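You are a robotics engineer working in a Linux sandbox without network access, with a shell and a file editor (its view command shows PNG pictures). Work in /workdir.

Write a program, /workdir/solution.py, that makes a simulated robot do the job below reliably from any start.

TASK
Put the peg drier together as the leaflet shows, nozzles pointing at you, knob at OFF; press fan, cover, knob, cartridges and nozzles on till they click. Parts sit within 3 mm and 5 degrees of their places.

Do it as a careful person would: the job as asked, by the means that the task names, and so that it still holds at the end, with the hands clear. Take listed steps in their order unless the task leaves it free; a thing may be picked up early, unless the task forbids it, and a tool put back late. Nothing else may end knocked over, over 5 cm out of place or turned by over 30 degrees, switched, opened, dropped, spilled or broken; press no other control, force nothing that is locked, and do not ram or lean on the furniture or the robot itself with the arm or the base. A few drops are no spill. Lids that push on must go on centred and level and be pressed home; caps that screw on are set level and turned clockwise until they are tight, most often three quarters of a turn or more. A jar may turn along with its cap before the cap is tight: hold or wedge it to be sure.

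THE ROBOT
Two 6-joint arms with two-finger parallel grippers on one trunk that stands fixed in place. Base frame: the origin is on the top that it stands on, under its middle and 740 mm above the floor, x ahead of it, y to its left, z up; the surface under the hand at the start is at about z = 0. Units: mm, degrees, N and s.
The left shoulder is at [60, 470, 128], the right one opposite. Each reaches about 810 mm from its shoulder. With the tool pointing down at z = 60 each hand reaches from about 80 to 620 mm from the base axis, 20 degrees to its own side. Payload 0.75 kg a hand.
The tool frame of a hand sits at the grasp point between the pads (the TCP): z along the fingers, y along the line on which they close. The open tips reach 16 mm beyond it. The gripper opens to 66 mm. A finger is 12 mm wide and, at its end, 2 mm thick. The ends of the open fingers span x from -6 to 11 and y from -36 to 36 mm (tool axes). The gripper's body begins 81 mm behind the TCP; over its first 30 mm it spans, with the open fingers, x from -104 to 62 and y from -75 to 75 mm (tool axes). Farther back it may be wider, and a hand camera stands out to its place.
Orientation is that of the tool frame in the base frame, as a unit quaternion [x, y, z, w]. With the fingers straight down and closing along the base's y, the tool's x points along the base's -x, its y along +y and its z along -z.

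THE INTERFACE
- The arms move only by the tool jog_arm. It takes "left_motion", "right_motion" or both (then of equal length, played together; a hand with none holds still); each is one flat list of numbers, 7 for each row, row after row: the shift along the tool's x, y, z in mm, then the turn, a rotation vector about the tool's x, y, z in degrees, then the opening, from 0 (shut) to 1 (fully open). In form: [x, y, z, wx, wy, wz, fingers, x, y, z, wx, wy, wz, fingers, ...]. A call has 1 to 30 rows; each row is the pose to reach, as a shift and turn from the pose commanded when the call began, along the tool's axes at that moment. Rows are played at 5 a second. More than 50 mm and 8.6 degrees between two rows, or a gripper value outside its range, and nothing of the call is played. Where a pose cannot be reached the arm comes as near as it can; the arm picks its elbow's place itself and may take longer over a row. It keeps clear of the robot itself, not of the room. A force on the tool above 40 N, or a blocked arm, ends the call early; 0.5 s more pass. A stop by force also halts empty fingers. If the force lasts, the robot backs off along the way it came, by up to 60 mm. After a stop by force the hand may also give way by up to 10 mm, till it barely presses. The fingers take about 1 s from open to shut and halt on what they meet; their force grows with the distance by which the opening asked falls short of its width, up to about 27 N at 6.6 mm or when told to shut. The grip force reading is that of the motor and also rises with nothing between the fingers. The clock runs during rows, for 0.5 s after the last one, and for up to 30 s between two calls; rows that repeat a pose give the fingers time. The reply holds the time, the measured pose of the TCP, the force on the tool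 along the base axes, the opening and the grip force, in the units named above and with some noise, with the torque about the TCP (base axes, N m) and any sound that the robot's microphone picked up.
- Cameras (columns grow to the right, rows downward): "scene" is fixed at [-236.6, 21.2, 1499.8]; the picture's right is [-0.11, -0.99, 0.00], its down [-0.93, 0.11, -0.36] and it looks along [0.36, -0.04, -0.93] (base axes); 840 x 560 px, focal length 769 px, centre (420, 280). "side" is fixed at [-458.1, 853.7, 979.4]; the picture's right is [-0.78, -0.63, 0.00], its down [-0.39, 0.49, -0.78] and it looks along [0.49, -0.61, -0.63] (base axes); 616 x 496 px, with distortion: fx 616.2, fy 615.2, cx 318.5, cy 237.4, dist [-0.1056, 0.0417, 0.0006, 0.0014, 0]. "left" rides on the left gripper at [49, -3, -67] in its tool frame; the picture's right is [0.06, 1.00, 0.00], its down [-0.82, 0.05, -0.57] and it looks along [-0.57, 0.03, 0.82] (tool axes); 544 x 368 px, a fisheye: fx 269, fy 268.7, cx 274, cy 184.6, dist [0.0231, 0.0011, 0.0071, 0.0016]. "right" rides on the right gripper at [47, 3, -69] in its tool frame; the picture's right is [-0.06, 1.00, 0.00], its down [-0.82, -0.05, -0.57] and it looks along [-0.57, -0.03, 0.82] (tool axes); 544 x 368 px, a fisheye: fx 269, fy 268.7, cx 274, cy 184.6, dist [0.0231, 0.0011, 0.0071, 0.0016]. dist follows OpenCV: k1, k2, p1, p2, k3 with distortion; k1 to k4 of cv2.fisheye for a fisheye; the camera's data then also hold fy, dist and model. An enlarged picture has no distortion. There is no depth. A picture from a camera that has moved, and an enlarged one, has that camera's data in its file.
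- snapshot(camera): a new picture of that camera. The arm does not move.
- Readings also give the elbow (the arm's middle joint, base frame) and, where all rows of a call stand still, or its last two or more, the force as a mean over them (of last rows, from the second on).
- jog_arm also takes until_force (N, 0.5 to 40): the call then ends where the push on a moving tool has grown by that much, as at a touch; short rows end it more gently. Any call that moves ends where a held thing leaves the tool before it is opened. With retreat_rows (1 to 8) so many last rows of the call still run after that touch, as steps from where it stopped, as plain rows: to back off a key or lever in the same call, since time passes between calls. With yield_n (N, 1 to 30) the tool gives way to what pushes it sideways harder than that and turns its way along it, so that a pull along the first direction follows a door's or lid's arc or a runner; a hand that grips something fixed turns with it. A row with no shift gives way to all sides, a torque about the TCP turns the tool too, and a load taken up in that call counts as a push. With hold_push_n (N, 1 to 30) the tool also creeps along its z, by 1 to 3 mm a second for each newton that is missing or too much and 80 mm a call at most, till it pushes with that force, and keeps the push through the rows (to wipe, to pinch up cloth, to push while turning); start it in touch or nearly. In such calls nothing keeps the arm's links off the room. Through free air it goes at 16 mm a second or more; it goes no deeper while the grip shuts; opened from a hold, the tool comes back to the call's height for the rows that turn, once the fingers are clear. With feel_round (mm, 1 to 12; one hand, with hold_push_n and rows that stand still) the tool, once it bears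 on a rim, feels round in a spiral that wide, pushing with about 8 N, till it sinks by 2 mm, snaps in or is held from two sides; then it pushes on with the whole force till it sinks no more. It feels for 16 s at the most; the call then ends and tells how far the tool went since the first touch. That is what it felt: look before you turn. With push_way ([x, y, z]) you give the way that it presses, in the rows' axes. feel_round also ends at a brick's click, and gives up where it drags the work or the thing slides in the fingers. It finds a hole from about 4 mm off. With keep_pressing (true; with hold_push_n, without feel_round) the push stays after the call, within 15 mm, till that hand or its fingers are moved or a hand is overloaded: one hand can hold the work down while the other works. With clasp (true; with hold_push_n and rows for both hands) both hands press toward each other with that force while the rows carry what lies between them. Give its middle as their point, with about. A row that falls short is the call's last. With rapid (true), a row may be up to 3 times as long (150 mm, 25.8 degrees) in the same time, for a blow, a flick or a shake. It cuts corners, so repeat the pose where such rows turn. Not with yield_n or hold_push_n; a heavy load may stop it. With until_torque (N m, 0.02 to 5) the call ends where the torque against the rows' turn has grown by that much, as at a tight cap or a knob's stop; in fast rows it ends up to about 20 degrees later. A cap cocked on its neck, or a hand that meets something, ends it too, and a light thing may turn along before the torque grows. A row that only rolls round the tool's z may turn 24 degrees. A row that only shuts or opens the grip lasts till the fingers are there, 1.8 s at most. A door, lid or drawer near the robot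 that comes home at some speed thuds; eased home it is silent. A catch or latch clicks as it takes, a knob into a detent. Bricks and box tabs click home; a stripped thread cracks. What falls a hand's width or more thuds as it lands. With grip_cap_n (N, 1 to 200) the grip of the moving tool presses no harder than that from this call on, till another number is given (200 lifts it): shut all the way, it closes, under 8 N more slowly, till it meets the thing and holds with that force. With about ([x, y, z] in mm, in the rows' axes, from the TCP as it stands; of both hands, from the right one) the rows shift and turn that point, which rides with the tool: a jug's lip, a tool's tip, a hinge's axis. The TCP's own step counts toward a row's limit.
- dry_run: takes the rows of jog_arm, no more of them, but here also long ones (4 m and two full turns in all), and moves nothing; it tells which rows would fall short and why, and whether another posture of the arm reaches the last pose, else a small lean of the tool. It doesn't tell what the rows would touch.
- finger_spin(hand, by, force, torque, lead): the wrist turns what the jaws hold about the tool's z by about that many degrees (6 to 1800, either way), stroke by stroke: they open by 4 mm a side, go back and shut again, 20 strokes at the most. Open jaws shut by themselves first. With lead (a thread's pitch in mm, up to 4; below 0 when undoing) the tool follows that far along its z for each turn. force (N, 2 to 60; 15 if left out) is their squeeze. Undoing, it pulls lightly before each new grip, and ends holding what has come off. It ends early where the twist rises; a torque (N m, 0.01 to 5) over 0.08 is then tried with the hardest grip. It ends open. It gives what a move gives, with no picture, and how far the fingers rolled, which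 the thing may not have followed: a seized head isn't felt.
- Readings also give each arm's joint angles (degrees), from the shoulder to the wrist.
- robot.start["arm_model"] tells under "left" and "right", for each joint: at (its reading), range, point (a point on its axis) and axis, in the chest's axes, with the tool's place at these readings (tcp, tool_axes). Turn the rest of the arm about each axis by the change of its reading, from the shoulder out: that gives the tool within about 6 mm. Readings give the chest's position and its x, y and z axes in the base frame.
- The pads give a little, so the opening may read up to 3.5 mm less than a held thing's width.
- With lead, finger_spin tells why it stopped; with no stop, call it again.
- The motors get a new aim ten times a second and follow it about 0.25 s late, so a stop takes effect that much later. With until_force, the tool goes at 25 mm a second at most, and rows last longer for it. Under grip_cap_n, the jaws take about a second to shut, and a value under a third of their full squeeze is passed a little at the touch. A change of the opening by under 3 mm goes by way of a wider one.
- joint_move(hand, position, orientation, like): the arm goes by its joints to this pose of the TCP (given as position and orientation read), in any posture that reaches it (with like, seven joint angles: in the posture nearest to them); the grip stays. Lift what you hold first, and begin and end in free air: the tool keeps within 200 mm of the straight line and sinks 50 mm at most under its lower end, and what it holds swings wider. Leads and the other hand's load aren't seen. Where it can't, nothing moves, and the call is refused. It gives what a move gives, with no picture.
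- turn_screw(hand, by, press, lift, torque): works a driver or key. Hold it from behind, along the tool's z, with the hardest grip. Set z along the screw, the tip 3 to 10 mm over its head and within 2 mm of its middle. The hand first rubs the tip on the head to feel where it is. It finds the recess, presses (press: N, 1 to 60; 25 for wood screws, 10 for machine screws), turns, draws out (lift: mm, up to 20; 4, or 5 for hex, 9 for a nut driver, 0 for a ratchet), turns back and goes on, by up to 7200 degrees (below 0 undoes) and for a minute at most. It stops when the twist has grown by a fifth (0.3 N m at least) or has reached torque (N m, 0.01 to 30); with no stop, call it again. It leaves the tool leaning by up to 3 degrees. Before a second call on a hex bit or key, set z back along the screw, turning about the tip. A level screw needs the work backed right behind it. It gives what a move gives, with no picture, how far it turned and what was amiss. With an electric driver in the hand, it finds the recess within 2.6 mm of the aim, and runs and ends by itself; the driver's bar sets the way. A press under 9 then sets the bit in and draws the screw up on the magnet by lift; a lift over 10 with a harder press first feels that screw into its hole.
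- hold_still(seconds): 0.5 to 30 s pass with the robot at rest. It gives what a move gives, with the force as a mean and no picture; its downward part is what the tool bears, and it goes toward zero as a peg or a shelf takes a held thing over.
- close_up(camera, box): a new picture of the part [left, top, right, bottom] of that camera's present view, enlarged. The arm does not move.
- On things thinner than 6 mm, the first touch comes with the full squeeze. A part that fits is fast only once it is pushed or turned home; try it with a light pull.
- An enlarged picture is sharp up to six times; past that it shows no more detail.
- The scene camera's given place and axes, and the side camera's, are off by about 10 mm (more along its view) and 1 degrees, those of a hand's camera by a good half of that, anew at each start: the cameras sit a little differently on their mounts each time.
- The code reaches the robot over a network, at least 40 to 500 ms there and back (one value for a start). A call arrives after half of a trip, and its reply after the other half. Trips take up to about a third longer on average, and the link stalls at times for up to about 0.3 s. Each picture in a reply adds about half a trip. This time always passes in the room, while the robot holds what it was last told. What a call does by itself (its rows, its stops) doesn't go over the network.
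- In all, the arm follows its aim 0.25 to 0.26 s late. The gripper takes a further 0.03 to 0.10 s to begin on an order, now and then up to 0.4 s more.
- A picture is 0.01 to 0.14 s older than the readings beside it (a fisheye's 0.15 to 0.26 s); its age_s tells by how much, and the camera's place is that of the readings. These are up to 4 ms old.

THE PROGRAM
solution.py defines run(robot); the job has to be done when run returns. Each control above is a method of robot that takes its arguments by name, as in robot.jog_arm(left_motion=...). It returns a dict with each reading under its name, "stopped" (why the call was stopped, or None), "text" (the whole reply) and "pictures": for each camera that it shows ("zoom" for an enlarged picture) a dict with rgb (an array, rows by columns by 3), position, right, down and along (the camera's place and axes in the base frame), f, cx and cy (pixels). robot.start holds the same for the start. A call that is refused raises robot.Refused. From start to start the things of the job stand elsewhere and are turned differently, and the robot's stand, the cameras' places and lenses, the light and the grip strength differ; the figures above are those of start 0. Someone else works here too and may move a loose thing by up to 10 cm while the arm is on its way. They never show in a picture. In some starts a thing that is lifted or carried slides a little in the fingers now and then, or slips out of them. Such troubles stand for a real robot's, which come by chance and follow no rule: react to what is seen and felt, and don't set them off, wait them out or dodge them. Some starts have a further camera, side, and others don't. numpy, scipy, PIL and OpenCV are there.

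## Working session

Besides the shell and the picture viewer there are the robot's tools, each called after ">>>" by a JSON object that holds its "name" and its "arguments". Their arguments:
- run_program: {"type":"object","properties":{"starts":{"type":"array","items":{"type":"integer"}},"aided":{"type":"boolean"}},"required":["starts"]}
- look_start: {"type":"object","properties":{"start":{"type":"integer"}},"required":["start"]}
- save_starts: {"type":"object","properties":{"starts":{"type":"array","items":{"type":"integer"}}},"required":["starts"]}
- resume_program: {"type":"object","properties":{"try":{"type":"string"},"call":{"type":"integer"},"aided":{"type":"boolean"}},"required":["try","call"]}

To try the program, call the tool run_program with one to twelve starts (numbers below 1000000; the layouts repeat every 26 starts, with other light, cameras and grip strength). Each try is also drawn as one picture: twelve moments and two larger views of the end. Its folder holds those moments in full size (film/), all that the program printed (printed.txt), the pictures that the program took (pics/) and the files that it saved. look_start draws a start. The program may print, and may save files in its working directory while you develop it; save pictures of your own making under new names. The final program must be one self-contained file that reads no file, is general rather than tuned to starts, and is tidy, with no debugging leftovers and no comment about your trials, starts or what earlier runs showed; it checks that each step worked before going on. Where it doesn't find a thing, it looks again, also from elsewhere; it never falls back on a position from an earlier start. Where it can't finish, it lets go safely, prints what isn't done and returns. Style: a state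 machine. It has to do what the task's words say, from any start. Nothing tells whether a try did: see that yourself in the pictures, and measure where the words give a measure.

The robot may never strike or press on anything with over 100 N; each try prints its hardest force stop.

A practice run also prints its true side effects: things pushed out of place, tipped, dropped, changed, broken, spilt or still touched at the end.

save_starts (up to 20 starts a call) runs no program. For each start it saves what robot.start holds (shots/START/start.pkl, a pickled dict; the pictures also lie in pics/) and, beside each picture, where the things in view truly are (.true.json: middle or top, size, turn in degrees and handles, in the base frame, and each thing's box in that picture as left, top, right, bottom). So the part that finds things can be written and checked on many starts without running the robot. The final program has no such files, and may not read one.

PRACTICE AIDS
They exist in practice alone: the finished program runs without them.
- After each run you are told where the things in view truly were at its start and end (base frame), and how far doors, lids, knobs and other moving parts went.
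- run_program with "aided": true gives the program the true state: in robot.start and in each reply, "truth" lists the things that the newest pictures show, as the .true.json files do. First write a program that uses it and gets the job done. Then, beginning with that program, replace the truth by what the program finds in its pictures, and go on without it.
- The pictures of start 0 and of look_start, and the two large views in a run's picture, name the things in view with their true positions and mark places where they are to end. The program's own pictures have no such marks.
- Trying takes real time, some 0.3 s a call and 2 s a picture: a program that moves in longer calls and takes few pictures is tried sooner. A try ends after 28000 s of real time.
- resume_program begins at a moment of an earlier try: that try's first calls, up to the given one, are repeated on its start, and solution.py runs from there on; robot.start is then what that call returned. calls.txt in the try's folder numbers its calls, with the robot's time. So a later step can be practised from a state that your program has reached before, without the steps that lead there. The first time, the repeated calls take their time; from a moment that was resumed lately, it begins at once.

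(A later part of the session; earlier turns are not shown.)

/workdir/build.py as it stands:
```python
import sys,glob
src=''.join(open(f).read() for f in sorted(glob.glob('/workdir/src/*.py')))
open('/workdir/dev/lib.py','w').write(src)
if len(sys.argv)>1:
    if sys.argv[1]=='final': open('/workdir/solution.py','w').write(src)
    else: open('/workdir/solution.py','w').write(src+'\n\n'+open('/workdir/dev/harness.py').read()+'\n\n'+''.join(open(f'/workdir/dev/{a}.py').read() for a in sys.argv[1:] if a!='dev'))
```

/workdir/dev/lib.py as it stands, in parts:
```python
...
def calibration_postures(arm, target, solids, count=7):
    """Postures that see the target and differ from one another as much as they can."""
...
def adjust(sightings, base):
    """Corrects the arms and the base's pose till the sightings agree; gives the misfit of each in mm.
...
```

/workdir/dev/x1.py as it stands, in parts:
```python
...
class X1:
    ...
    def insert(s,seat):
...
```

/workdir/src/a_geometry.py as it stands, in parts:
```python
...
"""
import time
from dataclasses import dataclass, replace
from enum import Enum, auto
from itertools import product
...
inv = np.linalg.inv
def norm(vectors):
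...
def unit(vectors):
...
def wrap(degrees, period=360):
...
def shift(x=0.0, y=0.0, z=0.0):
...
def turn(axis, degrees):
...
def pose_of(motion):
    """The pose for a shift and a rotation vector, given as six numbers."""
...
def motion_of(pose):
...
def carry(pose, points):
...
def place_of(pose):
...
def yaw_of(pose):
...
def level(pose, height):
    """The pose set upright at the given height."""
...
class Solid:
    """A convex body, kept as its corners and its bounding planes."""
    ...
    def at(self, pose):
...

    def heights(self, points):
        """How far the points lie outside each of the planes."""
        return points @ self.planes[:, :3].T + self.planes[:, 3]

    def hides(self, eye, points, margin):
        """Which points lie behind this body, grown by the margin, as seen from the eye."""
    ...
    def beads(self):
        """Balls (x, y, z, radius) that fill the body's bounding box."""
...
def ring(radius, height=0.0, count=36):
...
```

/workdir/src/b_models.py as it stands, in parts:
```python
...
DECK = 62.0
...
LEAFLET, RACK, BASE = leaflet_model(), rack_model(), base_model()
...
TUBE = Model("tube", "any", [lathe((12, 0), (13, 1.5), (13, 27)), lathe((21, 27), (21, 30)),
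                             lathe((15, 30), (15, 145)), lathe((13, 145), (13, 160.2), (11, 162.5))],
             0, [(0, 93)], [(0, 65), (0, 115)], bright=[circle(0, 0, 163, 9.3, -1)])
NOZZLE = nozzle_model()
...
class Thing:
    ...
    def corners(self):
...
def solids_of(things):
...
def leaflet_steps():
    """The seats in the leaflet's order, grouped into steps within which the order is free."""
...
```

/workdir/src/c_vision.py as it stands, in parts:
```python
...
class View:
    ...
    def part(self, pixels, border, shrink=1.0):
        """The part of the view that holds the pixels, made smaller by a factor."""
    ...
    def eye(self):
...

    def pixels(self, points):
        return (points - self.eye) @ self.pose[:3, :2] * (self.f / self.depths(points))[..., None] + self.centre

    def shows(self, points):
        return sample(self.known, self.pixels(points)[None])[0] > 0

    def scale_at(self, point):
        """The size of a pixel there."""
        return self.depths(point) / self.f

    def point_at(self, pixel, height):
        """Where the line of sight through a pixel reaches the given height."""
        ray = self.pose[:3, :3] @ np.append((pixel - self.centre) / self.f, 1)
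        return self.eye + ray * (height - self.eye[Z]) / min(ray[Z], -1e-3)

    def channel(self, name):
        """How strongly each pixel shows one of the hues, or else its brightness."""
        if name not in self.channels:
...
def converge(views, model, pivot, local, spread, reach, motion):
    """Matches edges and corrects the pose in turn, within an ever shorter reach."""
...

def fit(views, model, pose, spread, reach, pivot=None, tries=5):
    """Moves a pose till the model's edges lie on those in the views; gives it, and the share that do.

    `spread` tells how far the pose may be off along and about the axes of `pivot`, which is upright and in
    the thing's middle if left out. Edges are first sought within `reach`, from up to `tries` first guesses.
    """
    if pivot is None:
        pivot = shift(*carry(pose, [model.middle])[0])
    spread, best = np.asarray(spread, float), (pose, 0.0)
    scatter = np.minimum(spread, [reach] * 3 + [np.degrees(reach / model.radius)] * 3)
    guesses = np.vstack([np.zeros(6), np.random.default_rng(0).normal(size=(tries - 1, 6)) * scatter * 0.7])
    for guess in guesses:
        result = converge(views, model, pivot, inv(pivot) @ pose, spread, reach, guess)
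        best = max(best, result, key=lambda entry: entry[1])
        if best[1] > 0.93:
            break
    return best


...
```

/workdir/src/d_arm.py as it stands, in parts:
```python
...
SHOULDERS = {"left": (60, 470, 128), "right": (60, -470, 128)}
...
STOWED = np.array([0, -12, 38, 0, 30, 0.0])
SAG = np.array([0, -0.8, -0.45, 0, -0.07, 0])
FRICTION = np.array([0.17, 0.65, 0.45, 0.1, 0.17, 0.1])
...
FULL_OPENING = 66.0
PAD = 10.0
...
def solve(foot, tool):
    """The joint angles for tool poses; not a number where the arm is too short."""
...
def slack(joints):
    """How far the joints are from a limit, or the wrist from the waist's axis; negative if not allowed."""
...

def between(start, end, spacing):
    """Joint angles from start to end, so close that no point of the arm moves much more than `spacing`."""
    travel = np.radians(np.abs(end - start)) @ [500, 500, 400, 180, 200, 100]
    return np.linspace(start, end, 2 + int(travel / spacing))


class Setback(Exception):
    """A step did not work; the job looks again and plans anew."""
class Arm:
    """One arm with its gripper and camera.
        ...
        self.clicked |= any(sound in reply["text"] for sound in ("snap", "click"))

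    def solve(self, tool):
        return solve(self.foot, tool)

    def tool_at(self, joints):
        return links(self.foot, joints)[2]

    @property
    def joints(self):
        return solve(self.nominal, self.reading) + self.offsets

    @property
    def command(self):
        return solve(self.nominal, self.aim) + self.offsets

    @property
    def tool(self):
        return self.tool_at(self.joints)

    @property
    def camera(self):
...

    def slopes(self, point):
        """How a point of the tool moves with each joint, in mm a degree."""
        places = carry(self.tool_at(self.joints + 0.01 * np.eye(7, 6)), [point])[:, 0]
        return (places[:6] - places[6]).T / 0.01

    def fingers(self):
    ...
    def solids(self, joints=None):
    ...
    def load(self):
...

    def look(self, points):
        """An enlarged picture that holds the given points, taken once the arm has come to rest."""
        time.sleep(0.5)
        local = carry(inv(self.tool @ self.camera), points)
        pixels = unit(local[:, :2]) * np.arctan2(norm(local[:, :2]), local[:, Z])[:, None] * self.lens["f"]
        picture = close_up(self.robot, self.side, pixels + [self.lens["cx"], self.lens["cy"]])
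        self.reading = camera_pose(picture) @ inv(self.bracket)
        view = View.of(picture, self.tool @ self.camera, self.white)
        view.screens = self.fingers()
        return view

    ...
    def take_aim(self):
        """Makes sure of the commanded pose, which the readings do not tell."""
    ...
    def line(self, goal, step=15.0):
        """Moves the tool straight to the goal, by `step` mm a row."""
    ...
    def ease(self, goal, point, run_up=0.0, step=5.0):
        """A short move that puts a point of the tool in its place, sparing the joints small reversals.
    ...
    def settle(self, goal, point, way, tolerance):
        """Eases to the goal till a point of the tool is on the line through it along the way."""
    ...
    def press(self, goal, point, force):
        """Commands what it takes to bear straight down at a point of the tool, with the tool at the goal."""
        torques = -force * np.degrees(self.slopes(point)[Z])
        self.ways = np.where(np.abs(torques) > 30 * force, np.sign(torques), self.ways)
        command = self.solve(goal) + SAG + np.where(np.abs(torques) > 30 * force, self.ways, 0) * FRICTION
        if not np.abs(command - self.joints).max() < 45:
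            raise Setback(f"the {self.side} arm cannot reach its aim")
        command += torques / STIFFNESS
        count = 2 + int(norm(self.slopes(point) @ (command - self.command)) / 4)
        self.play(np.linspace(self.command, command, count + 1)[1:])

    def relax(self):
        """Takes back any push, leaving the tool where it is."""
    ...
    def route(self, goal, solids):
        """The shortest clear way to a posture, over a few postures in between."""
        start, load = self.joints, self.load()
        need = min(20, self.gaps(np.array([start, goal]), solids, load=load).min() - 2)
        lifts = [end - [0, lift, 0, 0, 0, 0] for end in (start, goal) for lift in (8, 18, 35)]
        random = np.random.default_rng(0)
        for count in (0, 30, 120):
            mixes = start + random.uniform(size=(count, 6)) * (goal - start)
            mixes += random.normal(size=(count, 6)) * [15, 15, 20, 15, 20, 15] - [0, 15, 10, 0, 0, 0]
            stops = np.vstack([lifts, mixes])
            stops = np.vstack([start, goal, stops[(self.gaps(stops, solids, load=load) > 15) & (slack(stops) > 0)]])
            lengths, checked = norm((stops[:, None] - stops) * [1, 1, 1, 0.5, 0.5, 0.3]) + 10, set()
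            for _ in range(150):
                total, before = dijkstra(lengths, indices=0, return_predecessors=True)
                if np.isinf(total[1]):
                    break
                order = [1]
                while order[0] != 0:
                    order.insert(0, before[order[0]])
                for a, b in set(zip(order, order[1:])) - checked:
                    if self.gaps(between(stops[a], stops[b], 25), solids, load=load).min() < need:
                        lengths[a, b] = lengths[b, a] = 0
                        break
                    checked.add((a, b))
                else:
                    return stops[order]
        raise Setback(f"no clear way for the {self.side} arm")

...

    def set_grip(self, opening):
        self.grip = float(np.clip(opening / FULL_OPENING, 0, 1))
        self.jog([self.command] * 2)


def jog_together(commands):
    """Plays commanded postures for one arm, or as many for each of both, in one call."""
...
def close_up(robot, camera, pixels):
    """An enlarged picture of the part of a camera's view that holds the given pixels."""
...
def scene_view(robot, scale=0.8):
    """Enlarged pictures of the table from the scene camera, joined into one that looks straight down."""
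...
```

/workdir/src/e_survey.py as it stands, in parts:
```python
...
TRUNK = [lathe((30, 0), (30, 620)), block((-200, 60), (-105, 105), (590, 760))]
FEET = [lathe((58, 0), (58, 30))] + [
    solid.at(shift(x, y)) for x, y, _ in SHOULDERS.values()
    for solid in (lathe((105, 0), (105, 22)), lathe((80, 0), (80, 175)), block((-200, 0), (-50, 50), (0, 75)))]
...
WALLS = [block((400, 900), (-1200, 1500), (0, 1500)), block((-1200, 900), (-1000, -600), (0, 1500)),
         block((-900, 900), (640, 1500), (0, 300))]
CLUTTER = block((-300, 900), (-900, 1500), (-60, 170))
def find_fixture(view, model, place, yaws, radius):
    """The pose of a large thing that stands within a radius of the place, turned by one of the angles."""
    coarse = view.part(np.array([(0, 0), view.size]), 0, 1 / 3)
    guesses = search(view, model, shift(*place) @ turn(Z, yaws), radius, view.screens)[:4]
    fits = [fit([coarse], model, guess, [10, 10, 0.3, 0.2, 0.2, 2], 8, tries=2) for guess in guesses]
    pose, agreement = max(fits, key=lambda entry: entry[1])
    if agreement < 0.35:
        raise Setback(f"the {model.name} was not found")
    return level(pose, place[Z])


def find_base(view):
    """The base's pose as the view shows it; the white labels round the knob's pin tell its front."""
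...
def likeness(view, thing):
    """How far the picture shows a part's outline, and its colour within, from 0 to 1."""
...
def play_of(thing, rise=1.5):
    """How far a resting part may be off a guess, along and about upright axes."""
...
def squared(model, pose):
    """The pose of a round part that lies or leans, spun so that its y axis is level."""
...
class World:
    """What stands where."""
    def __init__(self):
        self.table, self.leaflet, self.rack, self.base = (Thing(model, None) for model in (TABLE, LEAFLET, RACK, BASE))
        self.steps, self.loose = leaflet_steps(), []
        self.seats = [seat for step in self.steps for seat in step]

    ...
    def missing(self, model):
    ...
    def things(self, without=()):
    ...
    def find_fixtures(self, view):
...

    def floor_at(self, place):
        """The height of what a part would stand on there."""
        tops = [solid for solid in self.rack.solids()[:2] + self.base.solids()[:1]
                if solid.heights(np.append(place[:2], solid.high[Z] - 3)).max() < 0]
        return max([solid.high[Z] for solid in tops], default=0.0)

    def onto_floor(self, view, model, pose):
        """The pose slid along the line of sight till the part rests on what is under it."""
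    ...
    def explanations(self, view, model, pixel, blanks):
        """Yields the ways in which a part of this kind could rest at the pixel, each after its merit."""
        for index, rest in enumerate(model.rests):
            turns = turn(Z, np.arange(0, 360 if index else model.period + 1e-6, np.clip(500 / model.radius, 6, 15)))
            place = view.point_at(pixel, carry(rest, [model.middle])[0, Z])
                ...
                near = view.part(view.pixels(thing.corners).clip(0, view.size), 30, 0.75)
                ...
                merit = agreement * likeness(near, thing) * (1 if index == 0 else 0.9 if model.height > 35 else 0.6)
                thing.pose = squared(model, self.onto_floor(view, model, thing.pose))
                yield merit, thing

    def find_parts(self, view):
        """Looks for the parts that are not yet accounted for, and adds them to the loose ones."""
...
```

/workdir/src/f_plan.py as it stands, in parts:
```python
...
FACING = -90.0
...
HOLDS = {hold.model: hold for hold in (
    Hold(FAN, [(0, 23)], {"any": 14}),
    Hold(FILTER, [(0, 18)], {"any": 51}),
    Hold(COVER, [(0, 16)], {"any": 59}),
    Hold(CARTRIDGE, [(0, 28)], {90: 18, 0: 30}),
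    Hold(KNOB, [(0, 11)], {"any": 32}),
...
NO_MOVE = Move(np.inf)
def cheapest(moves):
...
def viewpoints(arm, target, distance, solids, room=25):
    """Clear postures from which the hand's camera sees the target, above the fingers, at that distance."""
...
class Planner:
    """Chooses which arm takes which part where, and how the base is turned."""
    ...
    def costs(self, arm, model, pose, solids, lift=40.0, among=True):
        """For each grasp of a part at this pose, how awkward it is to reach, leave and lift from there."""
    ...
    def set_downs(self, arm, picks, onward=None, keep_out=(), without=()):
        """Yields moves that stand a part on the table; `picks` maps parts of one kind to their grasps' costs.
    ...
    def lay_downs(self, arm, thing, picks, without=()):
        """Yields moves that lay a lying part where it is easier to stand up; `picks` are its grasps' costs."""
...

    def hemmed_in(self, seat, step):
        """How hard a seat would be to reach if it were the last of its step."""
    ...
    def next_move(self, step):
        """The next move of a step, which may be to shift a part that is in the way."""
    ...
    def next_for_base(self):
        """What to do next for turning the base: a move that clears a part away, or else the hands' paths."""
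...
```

```bash
cd /workdir; export OMP_NUM_THREADS=1; cat > src/h_job.py <<'E'


# ---------------------------------------------------------------- the job

UP = np.array([0, 0, 1.0])
PAD_POINT = np.array([0, 0, PAD])
MOST_SETBACKS = 40
MOST_MOVES = 90


class State(Enum):
    CALIBRATE = auto()
    SURVEY = auto()
    SEARCH = auto()
    PLAN = auto()
    TURN_BASE = auto()
    EXAMINE = auto()
    APPROACH = auto()
    PICK = auto()
    SET_DOWN = auto()
    LINE_UP = auto()
    ENTER = auto()
    PRESS = auto()
    CHECK = auto()
    RECOVER = auto()
    INSPECT = auto()
    GIVE_UP = auto()
    DONE = auto()


def halo(points, border):
    """The points, pushed out from their middle by a border."""
    return points + border * unit(points - (points.min(0) + points.max(0)) / 2)


def likeliest_offset(misses):
    """Where an opening most likely lies, given the offsets at which a part stood on its rim."""
    grid = np.array(list(product(np.arange(-3.6, 3.7, 0.3), repeat=2)))
    belief = np.exp(-norm(grid) / 0.8)
    for miss in misses:
        belief *= 1 - 0.92 * np.exp(-(norm(grid - miss) / 0.9) ** 4)
    return grid[(np.exp(-(norm(grid[:, None] - grid) / 0.8) ** 2) @ belief).argmax()]


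class Job:
    """The state machine: each state is the method of its name, and gives the next state."""

    def __init__(self, robot):
        self.robot, self.world = robot, World()
        self.arms = [Arm(robot, side) for side in SHOULDERS]
        self.planner = Planner(self.world, self.arms)
        self.rough_room = TRUNK + [CLUTTER]
        self.scene_error = np.eye(4)
        self.calibrated = False
        self.move, self.stroke, self.goal = NO_MOVE, None, None
        self.setbacks = self.moves = self.line_ups = self.searches = 0

    def run(self):
        state = State.CALIBRATE
        while state is not State.DONE:
            try:
                state = getattr(self, state.name.lower())()
            except (Setback, self.robot.Refused) as trouble:
                print(f"{state.name}: {trouble}")
                self.setbacks += 1
                state = State.RECOVER if self.setbacks < MOST_SETBACKS else State.GIVE_UP

    # -------- moving and looking

    def obstacles(self, arm):
        others = [solid for other in self.arms if other is not arm for solid in other.solids()]
        return (self.rough_room or self.world.obstacles()) + others

    def travel(self, arm, joints):
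        arm.travel(joints, self.obstacles(arm))

    def stow(self, but=None):
        for arm in sorted(self.arms, key=lambda arm: -arm.tool[Z, 3]):
            if arm is not but and np.abs(arm.joints - STOWED).max() > 5:
                self.travel(arm, STOWED)

    def overview(self):
        self.stow()
        view = scene_view(self.robot)
        view.pose, view.screens = self.scene_error @ view.pose, [solid for arm in self.arms for solid in arm.solids()]
        return view

    def look(self, arm, points, subject):
        """A picture from the hand's camera, in which all things but the subject may block the sight."""
        view = arm.look(points)
        view.screens += self.world.things([subject])
        if arm.held and arm.held is not subject:
            view.screens += arm.carried.solids()
        return view

    def sight(self, arm, thing):
        """Measures a resting part with the hand's camera; forgets it if it is not there."""
        view, model = self.look(arm, halo(thing.corners, 22), thing), thing.model
        guesses = [thing.pose]
        if view.pose[Z, Z] < -0.4:
            turns = turn(Z, np.arange(-16, 17, 8.0) if model.period or not thing.upright else [0])
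            guesses += search(view, model, shift(*thing.middle) @ turns @ shift(*-thing.middle) @ thing.pose, 20)[:1]
        pose, agreement = best_of(fit([view], model, guess, play_of(thing), 4, tries=6) for guess in guesses)
        if agreement < 0.55 or likeness(view, Thing(model, pose)) < 0.4:
            self.world.forget(thing)
            raise Setback(f"the {model.name} is not where it was")
        thing.pose, thing.examined = pose, True

    def measure_held(self, arm):
        """Measures how the part sits between the fingers."""
        model = arm.held.model
        if arm.opening < HOLDS[model].widths.min() - 8:
            raise Setback(f"the {model.name} slipped out")
        view = arm.look(halo(arm.carried.corners, 10))
        guess, pad = arm.carried.pose, arm.tool @ shift(z=PAD)
        pose, agreement = fit([view], model, guess, [3, 1, 3, 1.5, 6, 3], 4, pad)
        if agreement < 0.85:
            pose, agreement = best_of([(pose, agreement), fit([view], model, guess, [8, 1, 12, 2, 25, 6], 12, pad, 20)])
        if agreement < 0.5:
            raise Setback(f"the {model.name} does not show in the hand")
        arm.grasp = inv(arm.tool) @ pose

    def measure_base(self, arm, point):
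        """The base's pose as the hand's camera sees it round a point, with the view."""
        base = self.world.base
        view = self.look(arm, point + np.vstack([ring(115, base.pose[Z, 3] - point[Z]), ring(40)]), base)
        pivot = shift(point[X], point[Y], DECK)
        pose, agreement = fit([view], BASE, base.pose, [5, 5, 3, 0.4, 0.4, 1.5], 4, pivot)
        if agreement < 0.75:
            pose, agreement = best_of([(pose, agreement), fit([view], BASE, base.pose, [15, 15, 3, 0.4, 0.4, 5], 14, pivot, 15)])
        if agreement < 0.5:
            raise Setback("the base is not where it was")
        if norm(motion_of(inv(base.pose) @ pose) * [1, 1, 0, 0, 0, 2]) > 2.5:
            base.pose = level(pose, DECK)
        return pose, view

    def height(self):
        """How far the held part is above its seat."""
        return self.move.arm.carried.pose[Z, 3] - self.goal[Z, 3]

    def offset(self):
        """How far the held part is beside its seat."""
        return (place_of(self.move.arm.carried.pose) - place_of(self.goal))[:2]

    def tool_for(self, height, offset=(0, 0)):
        """The tool's pose that holds the part so far above and beside its goal."""
        return shift(*offset, height) @ self.goal @ inv(self.move.arm.grasp)

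    def let_go(self, arm):
        hold = HOLDS[arm.held.model]
        arm.relax()
        arm.set_grip(hold.opening)
        self.drop_claim(arm)
        arm.line(arm.tool @ shift(z=-hold.back), 9)

    def drop_claim(self, arm):
        arm.held, self.world.in_hand = None, None

    # -------- states: finding out

    def calibrate(self):
        """Finds the base, and corrects both arms and the scene camera by looking at it."""
        world, sightings = self.world, {}
        for arm in self.arms:
            arm.take_aim()
        view = self.overview()
        seen = find_base(view)
        world.base.pose = level(seen, DECK)
        world.find_fixtures(view)
        self.rough_room = TRUNK + [CLUTTER] + [solid.grown(25) for solid in world.walls() + world.leaflet.solids()]
        for arm in self.arms:
            self.stow(but=arm)
            for joints in calibration_postures(arm, place_of(world.base.pose), self.obstacles(arm)):
                self.travel(arm, joints)
                close = arm.look(world.base.corners)
                radius = 70 if len(sightings.get(arm, ())) < 2 else 30
                guess = search(close, BASE, world.base.pose @ turn(Z, np.arange(-10, 11, 2.0)), radius)[0]
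                pose, agreement = fit([close], BASE, guess, [20, 20, 20, 5, 5, 5], 10, tries=10)
                if agreement > 0.6:
                    sightings.setdefault(arm, []).append((arm.joints - arm.offsets, inv(close.pose) @ pose))
                    misfits = adjust(sightings, world.base)
        if min(len(sightings.get(arm, ())) for arm in self.arms) < 5 or np.sort(misfits)[-2] > 2.5:
            raise Setback("the sightings of the base do not agree")
        self.scene_error = world.base.pose @ inv(seen) @ self.scene_error
        self.calibrated = True
        return State.SURVEY

    def survey(self):
        """Finds everything from above."""
        world, view = self.world, self.overview()
        world.follow_base(view)
        if self.rough_room:
            world.find_fixtures(view)
        world.review(view)
        world.find_parts(view)
        return State.SEARCH

    def search(self):
        """Looks over the table with the hands' cameras for the parts that the scene camera does not show."""
        world = self.world
        self.rough_room = world.obstacles() + [CLUTTER]
        places = [place_of(world.base.pose)] + [np.array([x, y, 0.0]) for y in (-420, -140, 140, 420) for x in (130, 380, 590)]
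        for place in [thing.middle for thing in world.refuted[-1:]] + places:
            if not any(world.missing(model) > 0 for model in HOLDS):
                break
            for arm in sorted(self.arms, key=lambda arm: norm(place_of(arm.foot) - place)):
                self.stow(but=arm)
                postures, leans = viewpoints(arm, place, 400 - 40 * (self.searches % 3), self.obstacles(arm))
                if len(postures):
                    self.travel(arm, postures[(leans + 0.1 * norm(postures - arm.joints)).argmin()])
                    world.find_parts(arm.look(place + ring(230)))
                    break
        self.searches += 1
        self.rough_room = None
        return State.PLAN

    def plan(self):
        """Chooses what to do next."""
        world, self.moves, self.line_ups = self.world, self.moves + 1, 0
        step = next((step for step in world.steps if not all(seat.filled for seat in step)), None)
        if self.moves > MOST_MOVES:
            return State.GIVE_UP
        if world.in_hand:
            self.move = self.planner.put_away(self.move)
            return State.GIVE_UP if self.move is NO_MOVE else State.SET_DOWN
        if abs(wrap(yaw_of(world.base.pose) - FACING)) > (8 if self.stroke and not world.seated else 20):
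            move, self.stroke = self.planner.next_for_base()
            if move is None:
                return State.TURN_BASE
        elif step is None:
            return State.INSPECT
        else:
            move = self.planner.next_move(step)
        if move is NO_MOVE:
            self.setbacks += MOST_SETBACKS // 8
            raise Setback(f"no {step[0].model.name} can be brought to its place")
        self.move = move
        self.stow(but=move.arm)
        return State.APPROACH if move.thing.upright or move.thing.examined else State.EXAMINE

    def examine(self):
        """Finds out from two sides how a part lies."""
        arm, thing, views = self.move.arm, self.move.thing, []
        postures = viewpoints(arm, thing.middle, 190 + thing.model.radius, self.obstacles(arm), 15)[0]
        ways, last = unit(place_of(arm.tool_at(postures) @ arm.camera) - thing.middle), UP
        for apart in (0.0, 0.6) if len(postures) else ():
            chosen = (200 * np.abs(norm(ways - last) - apart) + 0.2 * norm(postures - arm.joints)).argmin()
            self.travel(arm, postures[chosen])
            views, last = views + [self.look(arm, thing.middle + ring(thing.model.radius + 45), thing)], ways[chosen]
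        if views:
            guesses = [thing] + [guess for view in views for _, guess in
                                 self.world.explanations(view, thing.model, view.pixels(thing.middle), [])]
            pose, agreement = best_of(fit(views, thing.model, guess.pose, [8, 8, 6, 6, 6, 10], 4, tries=2) for guess in guesses)
            if agreement < 0.45:
                self.world.forget(thing)
                raise Setback(f"the {thing.model.name} is not where it was")
            thing.pose = squared(thing.model, pose)
        thing.examined = True
        return State.PLAN

    # -------- states: handling

    def turn_base(self):
        """Sets the shut fingers of both hands in two sockets, and takes the base along its path."""
        path, tools = self.stroke
        for arm in self.arms:
            self.stow(but=arm) if arm is self.arms[0] else None
            arm.set_grip(0)
            self.travel(arm, arm.solve(tools[arm][0]))
            error = self.measure_base(arm, place_of(tools[arm][1]))[0] @ inv(path[0])
            if norm(place_of(error @ tools[arm][1]) - place_of(tools[arm][1])) > 20:
                raise Setback("the base is not where it was")
            arm.line(shift(z=22) @ error @ tools[arm][1], 10)
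            arm.settle(shift(z=16) @ error @ tools[arm][1], PAD_POINT, UP, 1.0)
            arm.ease(error @ tools[arm][1], PAD_POINT)
            if arm.miss(error @ tools[arm][1], PAD_POINT)[Z] > 4:
                raise Setback("the fingers missed the socket")
        postures = {arm: arm.solve(tools[arm][2:-1]) for arm in self.arms}
        count = len(path) - 1
        for rows in np.array_split(np.arange(count), 1 + count // 4) + [[count - 1]] * 2:
            jog_together({arm: postures[arm][rows] + arm.command - arm.joints for arm in self.arms})
        self.world.base.pose = path[-1]
        for arm in self.arms:
            arm.relax()
        for arm in self.arms:
            arm.line(shift(z=50) @ arm.tool, 8)
        return State.SURVEY

    def approach(self):
        """Brings the open hand before the part and looks at it."""
        arm, thing = self.move.arm, self.move.thing
        hold, planned = HOLDS[thing.model], thing.pose
        arm.grip = hold.opening / FULL_OPENING
        self.travel(arm, arm.solve(planned @ hold.grasps[self.move.choice] @ shift(z=-hold.back)))
        self.sight(arm, thing)
        return State.PICK if norm(motion_of(inv(planned) @ thing.pose)) < 12 else State.PLAN

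    def pick(self):
        arm, thing, choice = self.move.arm, self.move.thing, self.move.choice
        hold = HOLDS[thing.model]
        tool = thing.pose @ hold.grasps[choice]
        self.planner.failures.append((arm, tool))
        arm.line(tool @ shift(z=-35), 10)
        arm.settle(tool @ shift(z=-25), PAD_POINT, tool[:3, Z], 1.0)
        arm.settle(tool, PAD_POINT, tool[:3, Z], 2.0)
        arm.set_grip(0)
        if abs(arm.opening + 1.5 - hold.widths[choice[1]]) > 4:
            thing.examined = False
            raise Setback(f"the fingers did not shut on the {thing.model.name}")
        pad = shift(z=PAD)
        slip = motion_of(inv(arm.tool @ pad) @ tool @ pad) * [1, 0, 1, 0, 1, np.isfinite(hold.widths).all()]
        arm.grasp = pad @ pose_of(slip) @ inv(pad) @ inv(hold.grasps[choice])
        arm.held = self.world.in_hand = thing
        self.world.loose.remove(thing)
        arm.line(shift(z=45) @ arm.tool, 8)
        self.planner.failures.pop()
        return State.LINE_UP if self.move.seat else State.SET_DOWN

    def set_down(self):
        arm, thing, self.goal = self.move.arm, self.move.thing, self.move.goal
        self.planner.failures.append((arm, self.tool_for(0)))
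        self.travel(arm, arm.solve(self.tool_for(40)))
        self.measure_held(arm)
        arm.line(self.tool_for(14), 9)
        for height in (5, -4):
            arm.ease(self.tool_for(height), place_of(arm.grasp), step=3)
        thing.pose = shift(*self.offset()) @ self.goal
        self.world.loose.append(thing)
        self.let_go(arm)
        self.sight(arm, thing)
        self.planner.failures.pop()
        return State.PLAN

    def line_up(self):
        """Holds the part beside its seat and measures the one against the other."""
        arm, seat, world = self.move.arm, self.move.seat, self.world
        self.goal, self.line_ups = world.base.pose @ self.move.goal, self.line_ups + 1
        if self.line_ups == 1:
            self.planner.failures.append((arm, self.tool_for(0)))
        if self.line_ups > 3:
            raise Setback(f"the {seat.model.name} does not go home")
        self.travel(arm, self.peek(arm, seat))
        self.measure_held(arm)
        base, view = self.measure_base(arm, place_of(self.goal) + seat.entry * UP)
        self.goal = base @ self.move.goal
        if seat.model is NOZZLE:
            upright = base @ shift(*place_of(seat.pose)[:2], -20)
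            view.screens = arm.fingers() + arm.carried.solids()
            leaning, agreement = fit([view], TUBE, upright, [0.5, 0.5, 1, 1.2, 1.2, 0.1], 5, upright)
            if agreement < 0.5:
                raise Setback("the tube is not in its socket")
            self.goal = leaning @ inv(upright) @ self.goal
        arm.line(self.tool_for(seat.entry + 22), 10)
        return State.ENTER

    def peek(self, arm, seat):
        """A posture over the seat, so far aside that the camera sees past the part."""
        offsets = np.vstack([ring(distance, count=12)[:, :2] for distance in (20, 35, 50)] + [(0, 0)])
        tools = np.array([self.tool_for(seat.entry + 30, offset) for offset in offsets])
        joints = arm.solve(tools)
        joints, tools, offsets = (each[slack(joints) > -2] for each in (joints, tools, offsets))
        if not len(joints):
            raise Setback(f"the {arm.side} arm cannot reach the seat")
        gaps = arm.gaps(joints, self.obstacles(arm), load=arm.load(), limit=12)
        rim = carry(self.goal, ring(16, seat.entry))
        blocking = [solid.at(inv(arm.tool)) for solid in arm.fingers() + arm.carried.solids()]
        shown = [arm.sees(carry(inv(tool), rim), blocking).mean() for tool in tools]
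        return joints[(gaps / 6 + shown - norm(offsets) / 150).argmax()]

    def enter(self):
        """Lowers the part into the seat's opening, trying beside it where it stands on the rim."""
        arm, entry, misses = self.move.arm, self.move.seat.entry, []
        point, arm.clicked = place_of(arm.grasp), False
        for _ in range(3 + 3 * self.line_ups):
            offset = likeliest_offset(misses)
            arm.ease(self.tool_for(entry + 12, offset), point)
            arm.settle(self.tool_for(entry + 4, offset), point, UP, 0.35)
            arm.ease(self.tool_for(entry - 6, offset), point, step=3)
            if self.height() < entry - 3:
                return State.PRESS
            misses.append(self.offset())
        arm.line(self.tool_for(entry + 30), 8)
        return State.LINE_UP

    def press(self):
        """Pushes the part down, harder where it does not give, till it clicks or is home."""
        arm, seat, force = self.move.arm, self.move.seat, 3
        point = place_of(arm.grasp)
        while force < 30 and not arm.clicked:
            before = self.height()
            arm.press(self.tool_for(max(before - 7, 0), self.offset()), point, force)
            if before - self.height() < 1.5:
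                if not seat.clicks and self.height() < 2.5:
                    return State.CHECK
                force += 6
        if not arm.clicked:
            arm.press(self.tool_for(self.height(), self.offset()), point, -10)
            if self.height() > 2.5:
                arm.line(self.tool_for(seat.entry + 30, self.offset()), 6)
                return State.LINE_UP
        return State.CHECK

    def check(self):
        """Lets go of the part and measures how it sits."""
        arm, thing, seat = self.move.arm, self.move.thing, self.move.seat
        seat.filled = True
        self.let_go(arm)
        seat.filled = False
        home = self.measure_base(arm, place_of(self.goal))[0] @ self.move.goal
        view = self.look(arm, halo(carry(home, seat.model.corners), 14), None)
        play = 3.0 if seat.model is NOZZLE else 0.7
        thing.pose, agreement = fit([view], seat.model, home, [play, play, 6, 2, 2, 4], 4, home, 8)
        error = motion_of(inv(home) @ thing.pose)
        sits = agreement > 0.5 and abs(error[Z]) < 2.5 and norm(error[3:5]) < 4
        seat.filled = bool(arm.clicked or sits)
        if not seat.filled:
            self.world.loose.append(thing)
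            raise Setback(f"the {seat.model.name} does not sit in its place")
        self.planner.failures.pop()
        return State.PLAN

    # -------- states: recovering and ending

    def recover(self):
        """Takes each hand back from whatever it touches."""
        for arm in self.arms:
            arm.aim = arm.reading
            arm.take_aim()
            if arm.held and arm.opening < HOLDS[arm.held.model].widths.min() - 8:
                self.drop_claim(arm)
            if not arm.held and arm.grip == 0 and arm.opening > 5:
                arm.set_grip(arm.opening + 15)
            if not self.rough_room:
                arm.back_off(self.obstacles(arm))
        return State.SURVEY if self.calibrated else State.CALIBRATE

    def inspect(self):
        """Takes the hands clear."""
        self.stow()
        print("The drier is put together.")
        return State.DONE

    def give_up(self):
        """Sets down what is held, takes the hands clear and tells what is not done."""
        for action in (self.recover, self.free_hand, self.stow):
            with suppress(Setback, self.robot.Refused):
                action()
        print("Not done:", ", ".join(seat.model.name for seat in self.world.seats if not seat.filled) or "turning the base")
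        return State.DONE

    def free_hand(self):
        if self.world.in_hand:
            self.move = self.planner.put_away(self.move)
            if self.move is not NO_MOVE:
                self.set_down()


def run(robot):
    Job(robot).run()
E
cat > /tmp/ed.py <<'E'
def sub(f,a,b,n=1):
    f='/workdir/'+f
    s=open(f).read(); assert s.count(a)>=1,(f,a); assert n==0 or s.count(a)==n,(f,a,s.count(a)); open(f,'w').write(s.replace(a,b))
E
cp /tmp/ed.py dev/ed.py
python - <<'E'
import sys; sys.path.insert(0,'/workdir/dev')
from ed import sub
f='src/a_geometry.py'
sub(f,"import time\n","import time\nfrom contextlib import suppress\n")
sub(f,'''    def heights(self, points):''','''    def grown(self, margin):
        middle = self.corners.mean(0)
        return Solid(self.corners + margin * np.sign(self.corners - middle), self.planes - [0, 0, 0, margin])

    def heights(self, points):''')
f='src/c_vision.py'
sub(f,'''def fit(views,''','''def best_of(fits):
    return max(fits, key=lambda entry: entry[1])


def fit(views,''')
sub(f,'''        result = converge(views, model, pivot, inv(pivot) @ pose, spread, reach, guess)
        best = max(best, result, key=lambda entry: entry[1])
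''','''        best = best_of([best, converge(views, model, pivot, inv(pivot) @ pose, spread, reach, guess)])
''')
f='src/d_arm.py'
sub(f,'''    def slopes(self, point):''','''    @property
    def carried(self):
        """The held part, where it is now."""
        return Thing(self.held.model, self.tool @ self.grasp)

    def slopes(self, point):''')
sub(f,'''    def look(self, points):
        """An enlarged picture that holds the given points, taken once the arm has come to rest."""
        time.sleep(0.5)
        local = carry(inv(self.tool @ self.camera), points)
        pixels = unit(local[:, :2]) * np.arctan2(norm(local[:, :2]), local[:, Z])[:, None] * self.lens["f"]
        picture = close_up(self.robot, self.side, pixels + [self.lens["cx"], self.lens["cy"]])
''','''    def pixels(self, points):
        """Where the hand's camera shows points that are given in the tool frame."""
        local = carry(inv(self.camera), points)
        angles = np.arctan2(norm(local[:, :2]), local[:, Z])[:, None]
        return unit(local[:, :2]) * angles * self.lens["f"] + [self.lens["cx"], self.lens["cy"]]

    def sees(self, points, solids):
        """Which points the hand's camera sees past the solids; both are given in the tool frame."""
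        pixels, size = self.pixels(points), np.array(self.lens["rgb"].shape[1::-1])
        hidden = np.any([solid.hides(place_of(self.camera), points, 2) for solid in solids], 0)
        return ((pixels > 15) & (pixels < size - 15)).all(1) & ~hidden

    def look(self, points):
        """An enlarged picture that holds the given points, taken once the arm has come to rest."""
        time.sleep(0.5)
        picture = close_up(self.robot, self.side, self.pixels(carry(inv(self.tool), points)))
''')
sub(f,'''        self.ways = np.where(np.abs(torques) > 30 * force, np.sign(torques), self.ways)
        command = self.solve(goal) + SAG + np.where(np.abs(torques) > 30 * force, self.ways, 0) * FRICTION
''','''        loaded = np.abs(torques) > 30 * abs(force)
        self.ways = np.where(loaded, np.sign(torques), self.ways)
        command = self.solve(goal) + SAG + loaded * self.ways * FRICTION
''')
sub(f,'''        start, load = self.joints, self.load()
        need = min(20, self.gaps(np.array([start, goal]), solids, load=load).min() - 2)
''','''        start, load = self.joints, self.load()
        ends = np.array([start, goal])
        end_gaps = self.gaps(ends, solids, load=load) - 2
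''')
sub(f,"        for count in (0, 30, 120):\n","        for count, widening in ((0, 0.15), (40, 0.15), (120, 0.07), (120, 0)):\n")
sub(f,'''                    if self.gaps(between(stops[a], stops[b], 25), solids, load=load).min() < need:
''','''                    way = between(stops[a], stops[b], 20)
                    need = (end_gaps + widening * sweep(way[:, None] - ends)).min(1).clip(None, 22)
                    if (self.gaps(way, solids, load=load) < need).any():
''')
sub(f,'''        """The shortest clear way to a posture, over a few postures in between."""''','''        """The shortest way to a posture, over a few in between; it may be narrow only near its ends."""''')
sub(f,"self.gaps(stops, solids, load=load) > 15","self.gaps(stops, solids, load=load) > 10")
sub(f,'''def between(start, end, spacing):
    """Joint angles from start to end, so close that no point of the arm moves much more than `spacing`."""
    travel = np.radians(np.abs(end - start)) @ [500, 500, 400, 180, 200, 100]
    return np.linspace(start, end, 2 + int(travel / spacing))
''','''def sweep(turns):
    """About how far any point of the arm moves at the most when the joints turn by these angles."""
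    return np.radians(np.abs(turns)) @ [500, 500, 400, 180, 200, 100]


def between(start, end, spacing):
    return np.linspace(start, end, 2 + int(sweep(end - start) / spacing))
''')
sub(f,'''    def set_grip(self, opening):''','''    def back_off(self, solids):
        """Draws the hand out of a tight place, straight up or along the fingers."""
        options = np.array([shift(z=50) @ self.tool] + ([] if self.held else [self.tool @ shift(z=-50)]))
        options = options[slack(self.solve(options)) > -4]
        if len(options) and self.gaps(self.joints[None], solids, load=self.load())[0] < 12:
            self.line(options[self.gaps(self.solve(options), solids, load=self.load()).argmax()], 8)

    def set_grip(self, opening):''')
f='src/e_survey.py'
sub(f,'''    fits = [fit([coarse], model, guess, [10, 10, 0.3, 0.2, 0.2, 2], 8, tries=2) for guess in guesses]
    pose, agreement = max(fits, key=lambda entry: entry[1])
''','''    pose, agreement = best_of(fit([coarse], model, guess, [10, 10, 0.3, 0.2, 0.2, 2], 8, tries=2) for guess in guesses)
''')
sub(f,"        self.steps, self.loose = leaflet_steps(), []\n","        self.steps, self.loose, self.refuted, self.in_hand = leaflet_steps(), [], [], None\n")
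sub(f,'''        return sum(seat.model is model and not seat.filled for seat in self.seats) - \\
            sum(thing.model is model for thing in self.loose)

    def fixtures(self):
        return [wall.at(self.table.pose) for wall in WALLS] + TRUNK + FEET + solids_of([self.leaflet, self.rack])
''','''        wanted = sum(seat.model is model and not seat.filled for seat in self.seats)
        return wanted - sum(thing.model is model for thing in filter(None, [*self.loose, self.in_hand]))

    def forget(self, thing):
        self.loose.remove(thing)
        self.refuted.append(thing)

    def walls(self):
        return [wall.at(self.table.pose) for wall in WALLS]

    def fixtures(self):
        return self.walls() + TRUNK + FEET + solids_of([self.leaflet, self.rack])
''')
sub(f,'''    def floor_at(self, place):''','''    def follow_base(self, view):
        """Finds the base anew unless it still stands where it stood."""
        arms = view.screens
        view.screens = arms + solids_of(self.seated)
        pose, agreement = fit([view], BASE, self.base.pose, [5, 5, 0.3, 0.1, 0.1, 2], 5)
        view.screens = arms
        if agreement < 0.5:
            self.base.pose = level(find_base(view), DECK)
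        elif norm(motion_of(inv(self.base.pose) @ pose)) > 3:
            self.base.pose = level(pose, DECK)

    def review(self, view):
        """Keeps only those loose parts that a hand's camera has seen, and that the view shows or hides."""
        arms, kept = view.screens, []
        for thing in (thing for thing in self.loose if thing.examined):
            view.screens = arms + TRUNK + self.leaflet.solids() + FEET + self.things([thing, self.base])
            near = view.part(view.pixels(thing.corners).clip(0, view.size), 30)
            points = carry(thing.pose, thing.model.beads[:, :3])
            pose, agreement = fit([near], thing.model, thing.pose, [4, 4, 0.3, 0.3, 0.3, 2], 6)
            hidden = np.mean(near.hidden(points, near.screens, 10) | ~near.shows(points)) > 0.5
            if hidden or agreement * likeness(near, Thing(thing.model, pose)) > 0.4:
                kept.append(thing)
        self.loose, view.screens = kept, arms

    def floor_at(self, place):''')
sub(f,'''                thing.pose = squared(model, self.onto_floor(view, model, thing.pose))
                yield merit, thing''','''                thing.pose = squared(model, self.onto_floor(view, model, thing.pose))
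                doubts = sum(other.model is model and norm(other.middle - thing.middle) < 12 for other in self.refuted)
                yield merit * 0.75 ** doubts, thing''')
f='src/f_plan.py'
sub(f,'''    def hemmed_in(self''','''    def put_away(self, move):
        """The best way to free a hand that is in the middle of a move."""
        picks = np.full(HOLDS[move.thing.model].costs.shape, np.inf)
        picks[move.choice] = 0
        best = cheapest(self.set_downs(move.arm, {move.thing: picks}))
        return cheapest(self.lay_downs(move.arm, move.thing, picks)) if best is NO_MOVE else best

    def hemmed_in(self''')
E
python build.py; python -c "import sys; sys.path.insert(0,'dev'); import lib"; grep -n "heard\|stopped" runs/008_start2/texts.txt | head -5; head -c 1500 runs/016_start2/texts.txt
```

```text
#1 joint_move {'hand': 'left', 'position': [396.6, 469.8, 270.5], 'orientation': [0.0, 0.9999800005999799, 0.0019999600011999597, -0.00599988000359988], 'like': [0.1, -3.4, 0.0, 85.9, -0.2, 98.2, 0.1]}
time_s: 0.8
#2 joint_move {'hand': 'right', 'position': [351.9, -376.2, 276.2], 'orientation': [-0.0009999745009753337, 0.9999745009753336, -0.0009999745009753337, -0.006999821506827336], 'like': [17.7, -8.9, 0.0, 90.8, 0.1, 99.0, 17.6]}
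time_s: 1.6
#3 jog_arm {'left_motion': (8, [77.747, 1.01, -202.095, 0.219, -43.277, -0.085, 1.0])}
time_s: 3.7
#4 jog_arm {'right_motion': (9, [33.565, -94.905, -196.677, 0.033, -43.392, 0.219, 1.0])}
time_s: 6.2
#5 close_up {'camera': 'scene', 'box': [0, 4, 283, 194]}
2.95 times; it has an f, cx and cy of its own
#6 close_up {'camera': 'scene', 'box': [0, 188, 283, 377]}
2.96 times; it has an f, cx and cy of its own
#7 close_up {'camera': 'scene', 'box': [0, 371, 283, 560]}
2.96 times; it has an f, cx and cy of its own
#8 close_up {'camera': 'scene', 'box': [277, 4, 563, 194]}
2.94 times; it has an f, cx and cy of its own
#9 close_up {'camera': 'scene', 'box': [277, 188, 563, 377]}
2.94 times; it has an f, cx and cy of its own
#10 close_up {'camera': 'scene', 'box': [277, 371, 563, 560]}
2.94 times; it has an f, cx and cy of its own
#11 close_up {'camera': 'scene', 'box': [557, 4, 840, 194]}
2.95 times; it has an f, cx and cy of its own
#12 close_up {'camera': 'scene', 'box': [557, 188, 840, 377]}
2.96 times; it has an f, cx and cy of its owngrep: runs/008_start2/texts.txt: No such file or directory
```

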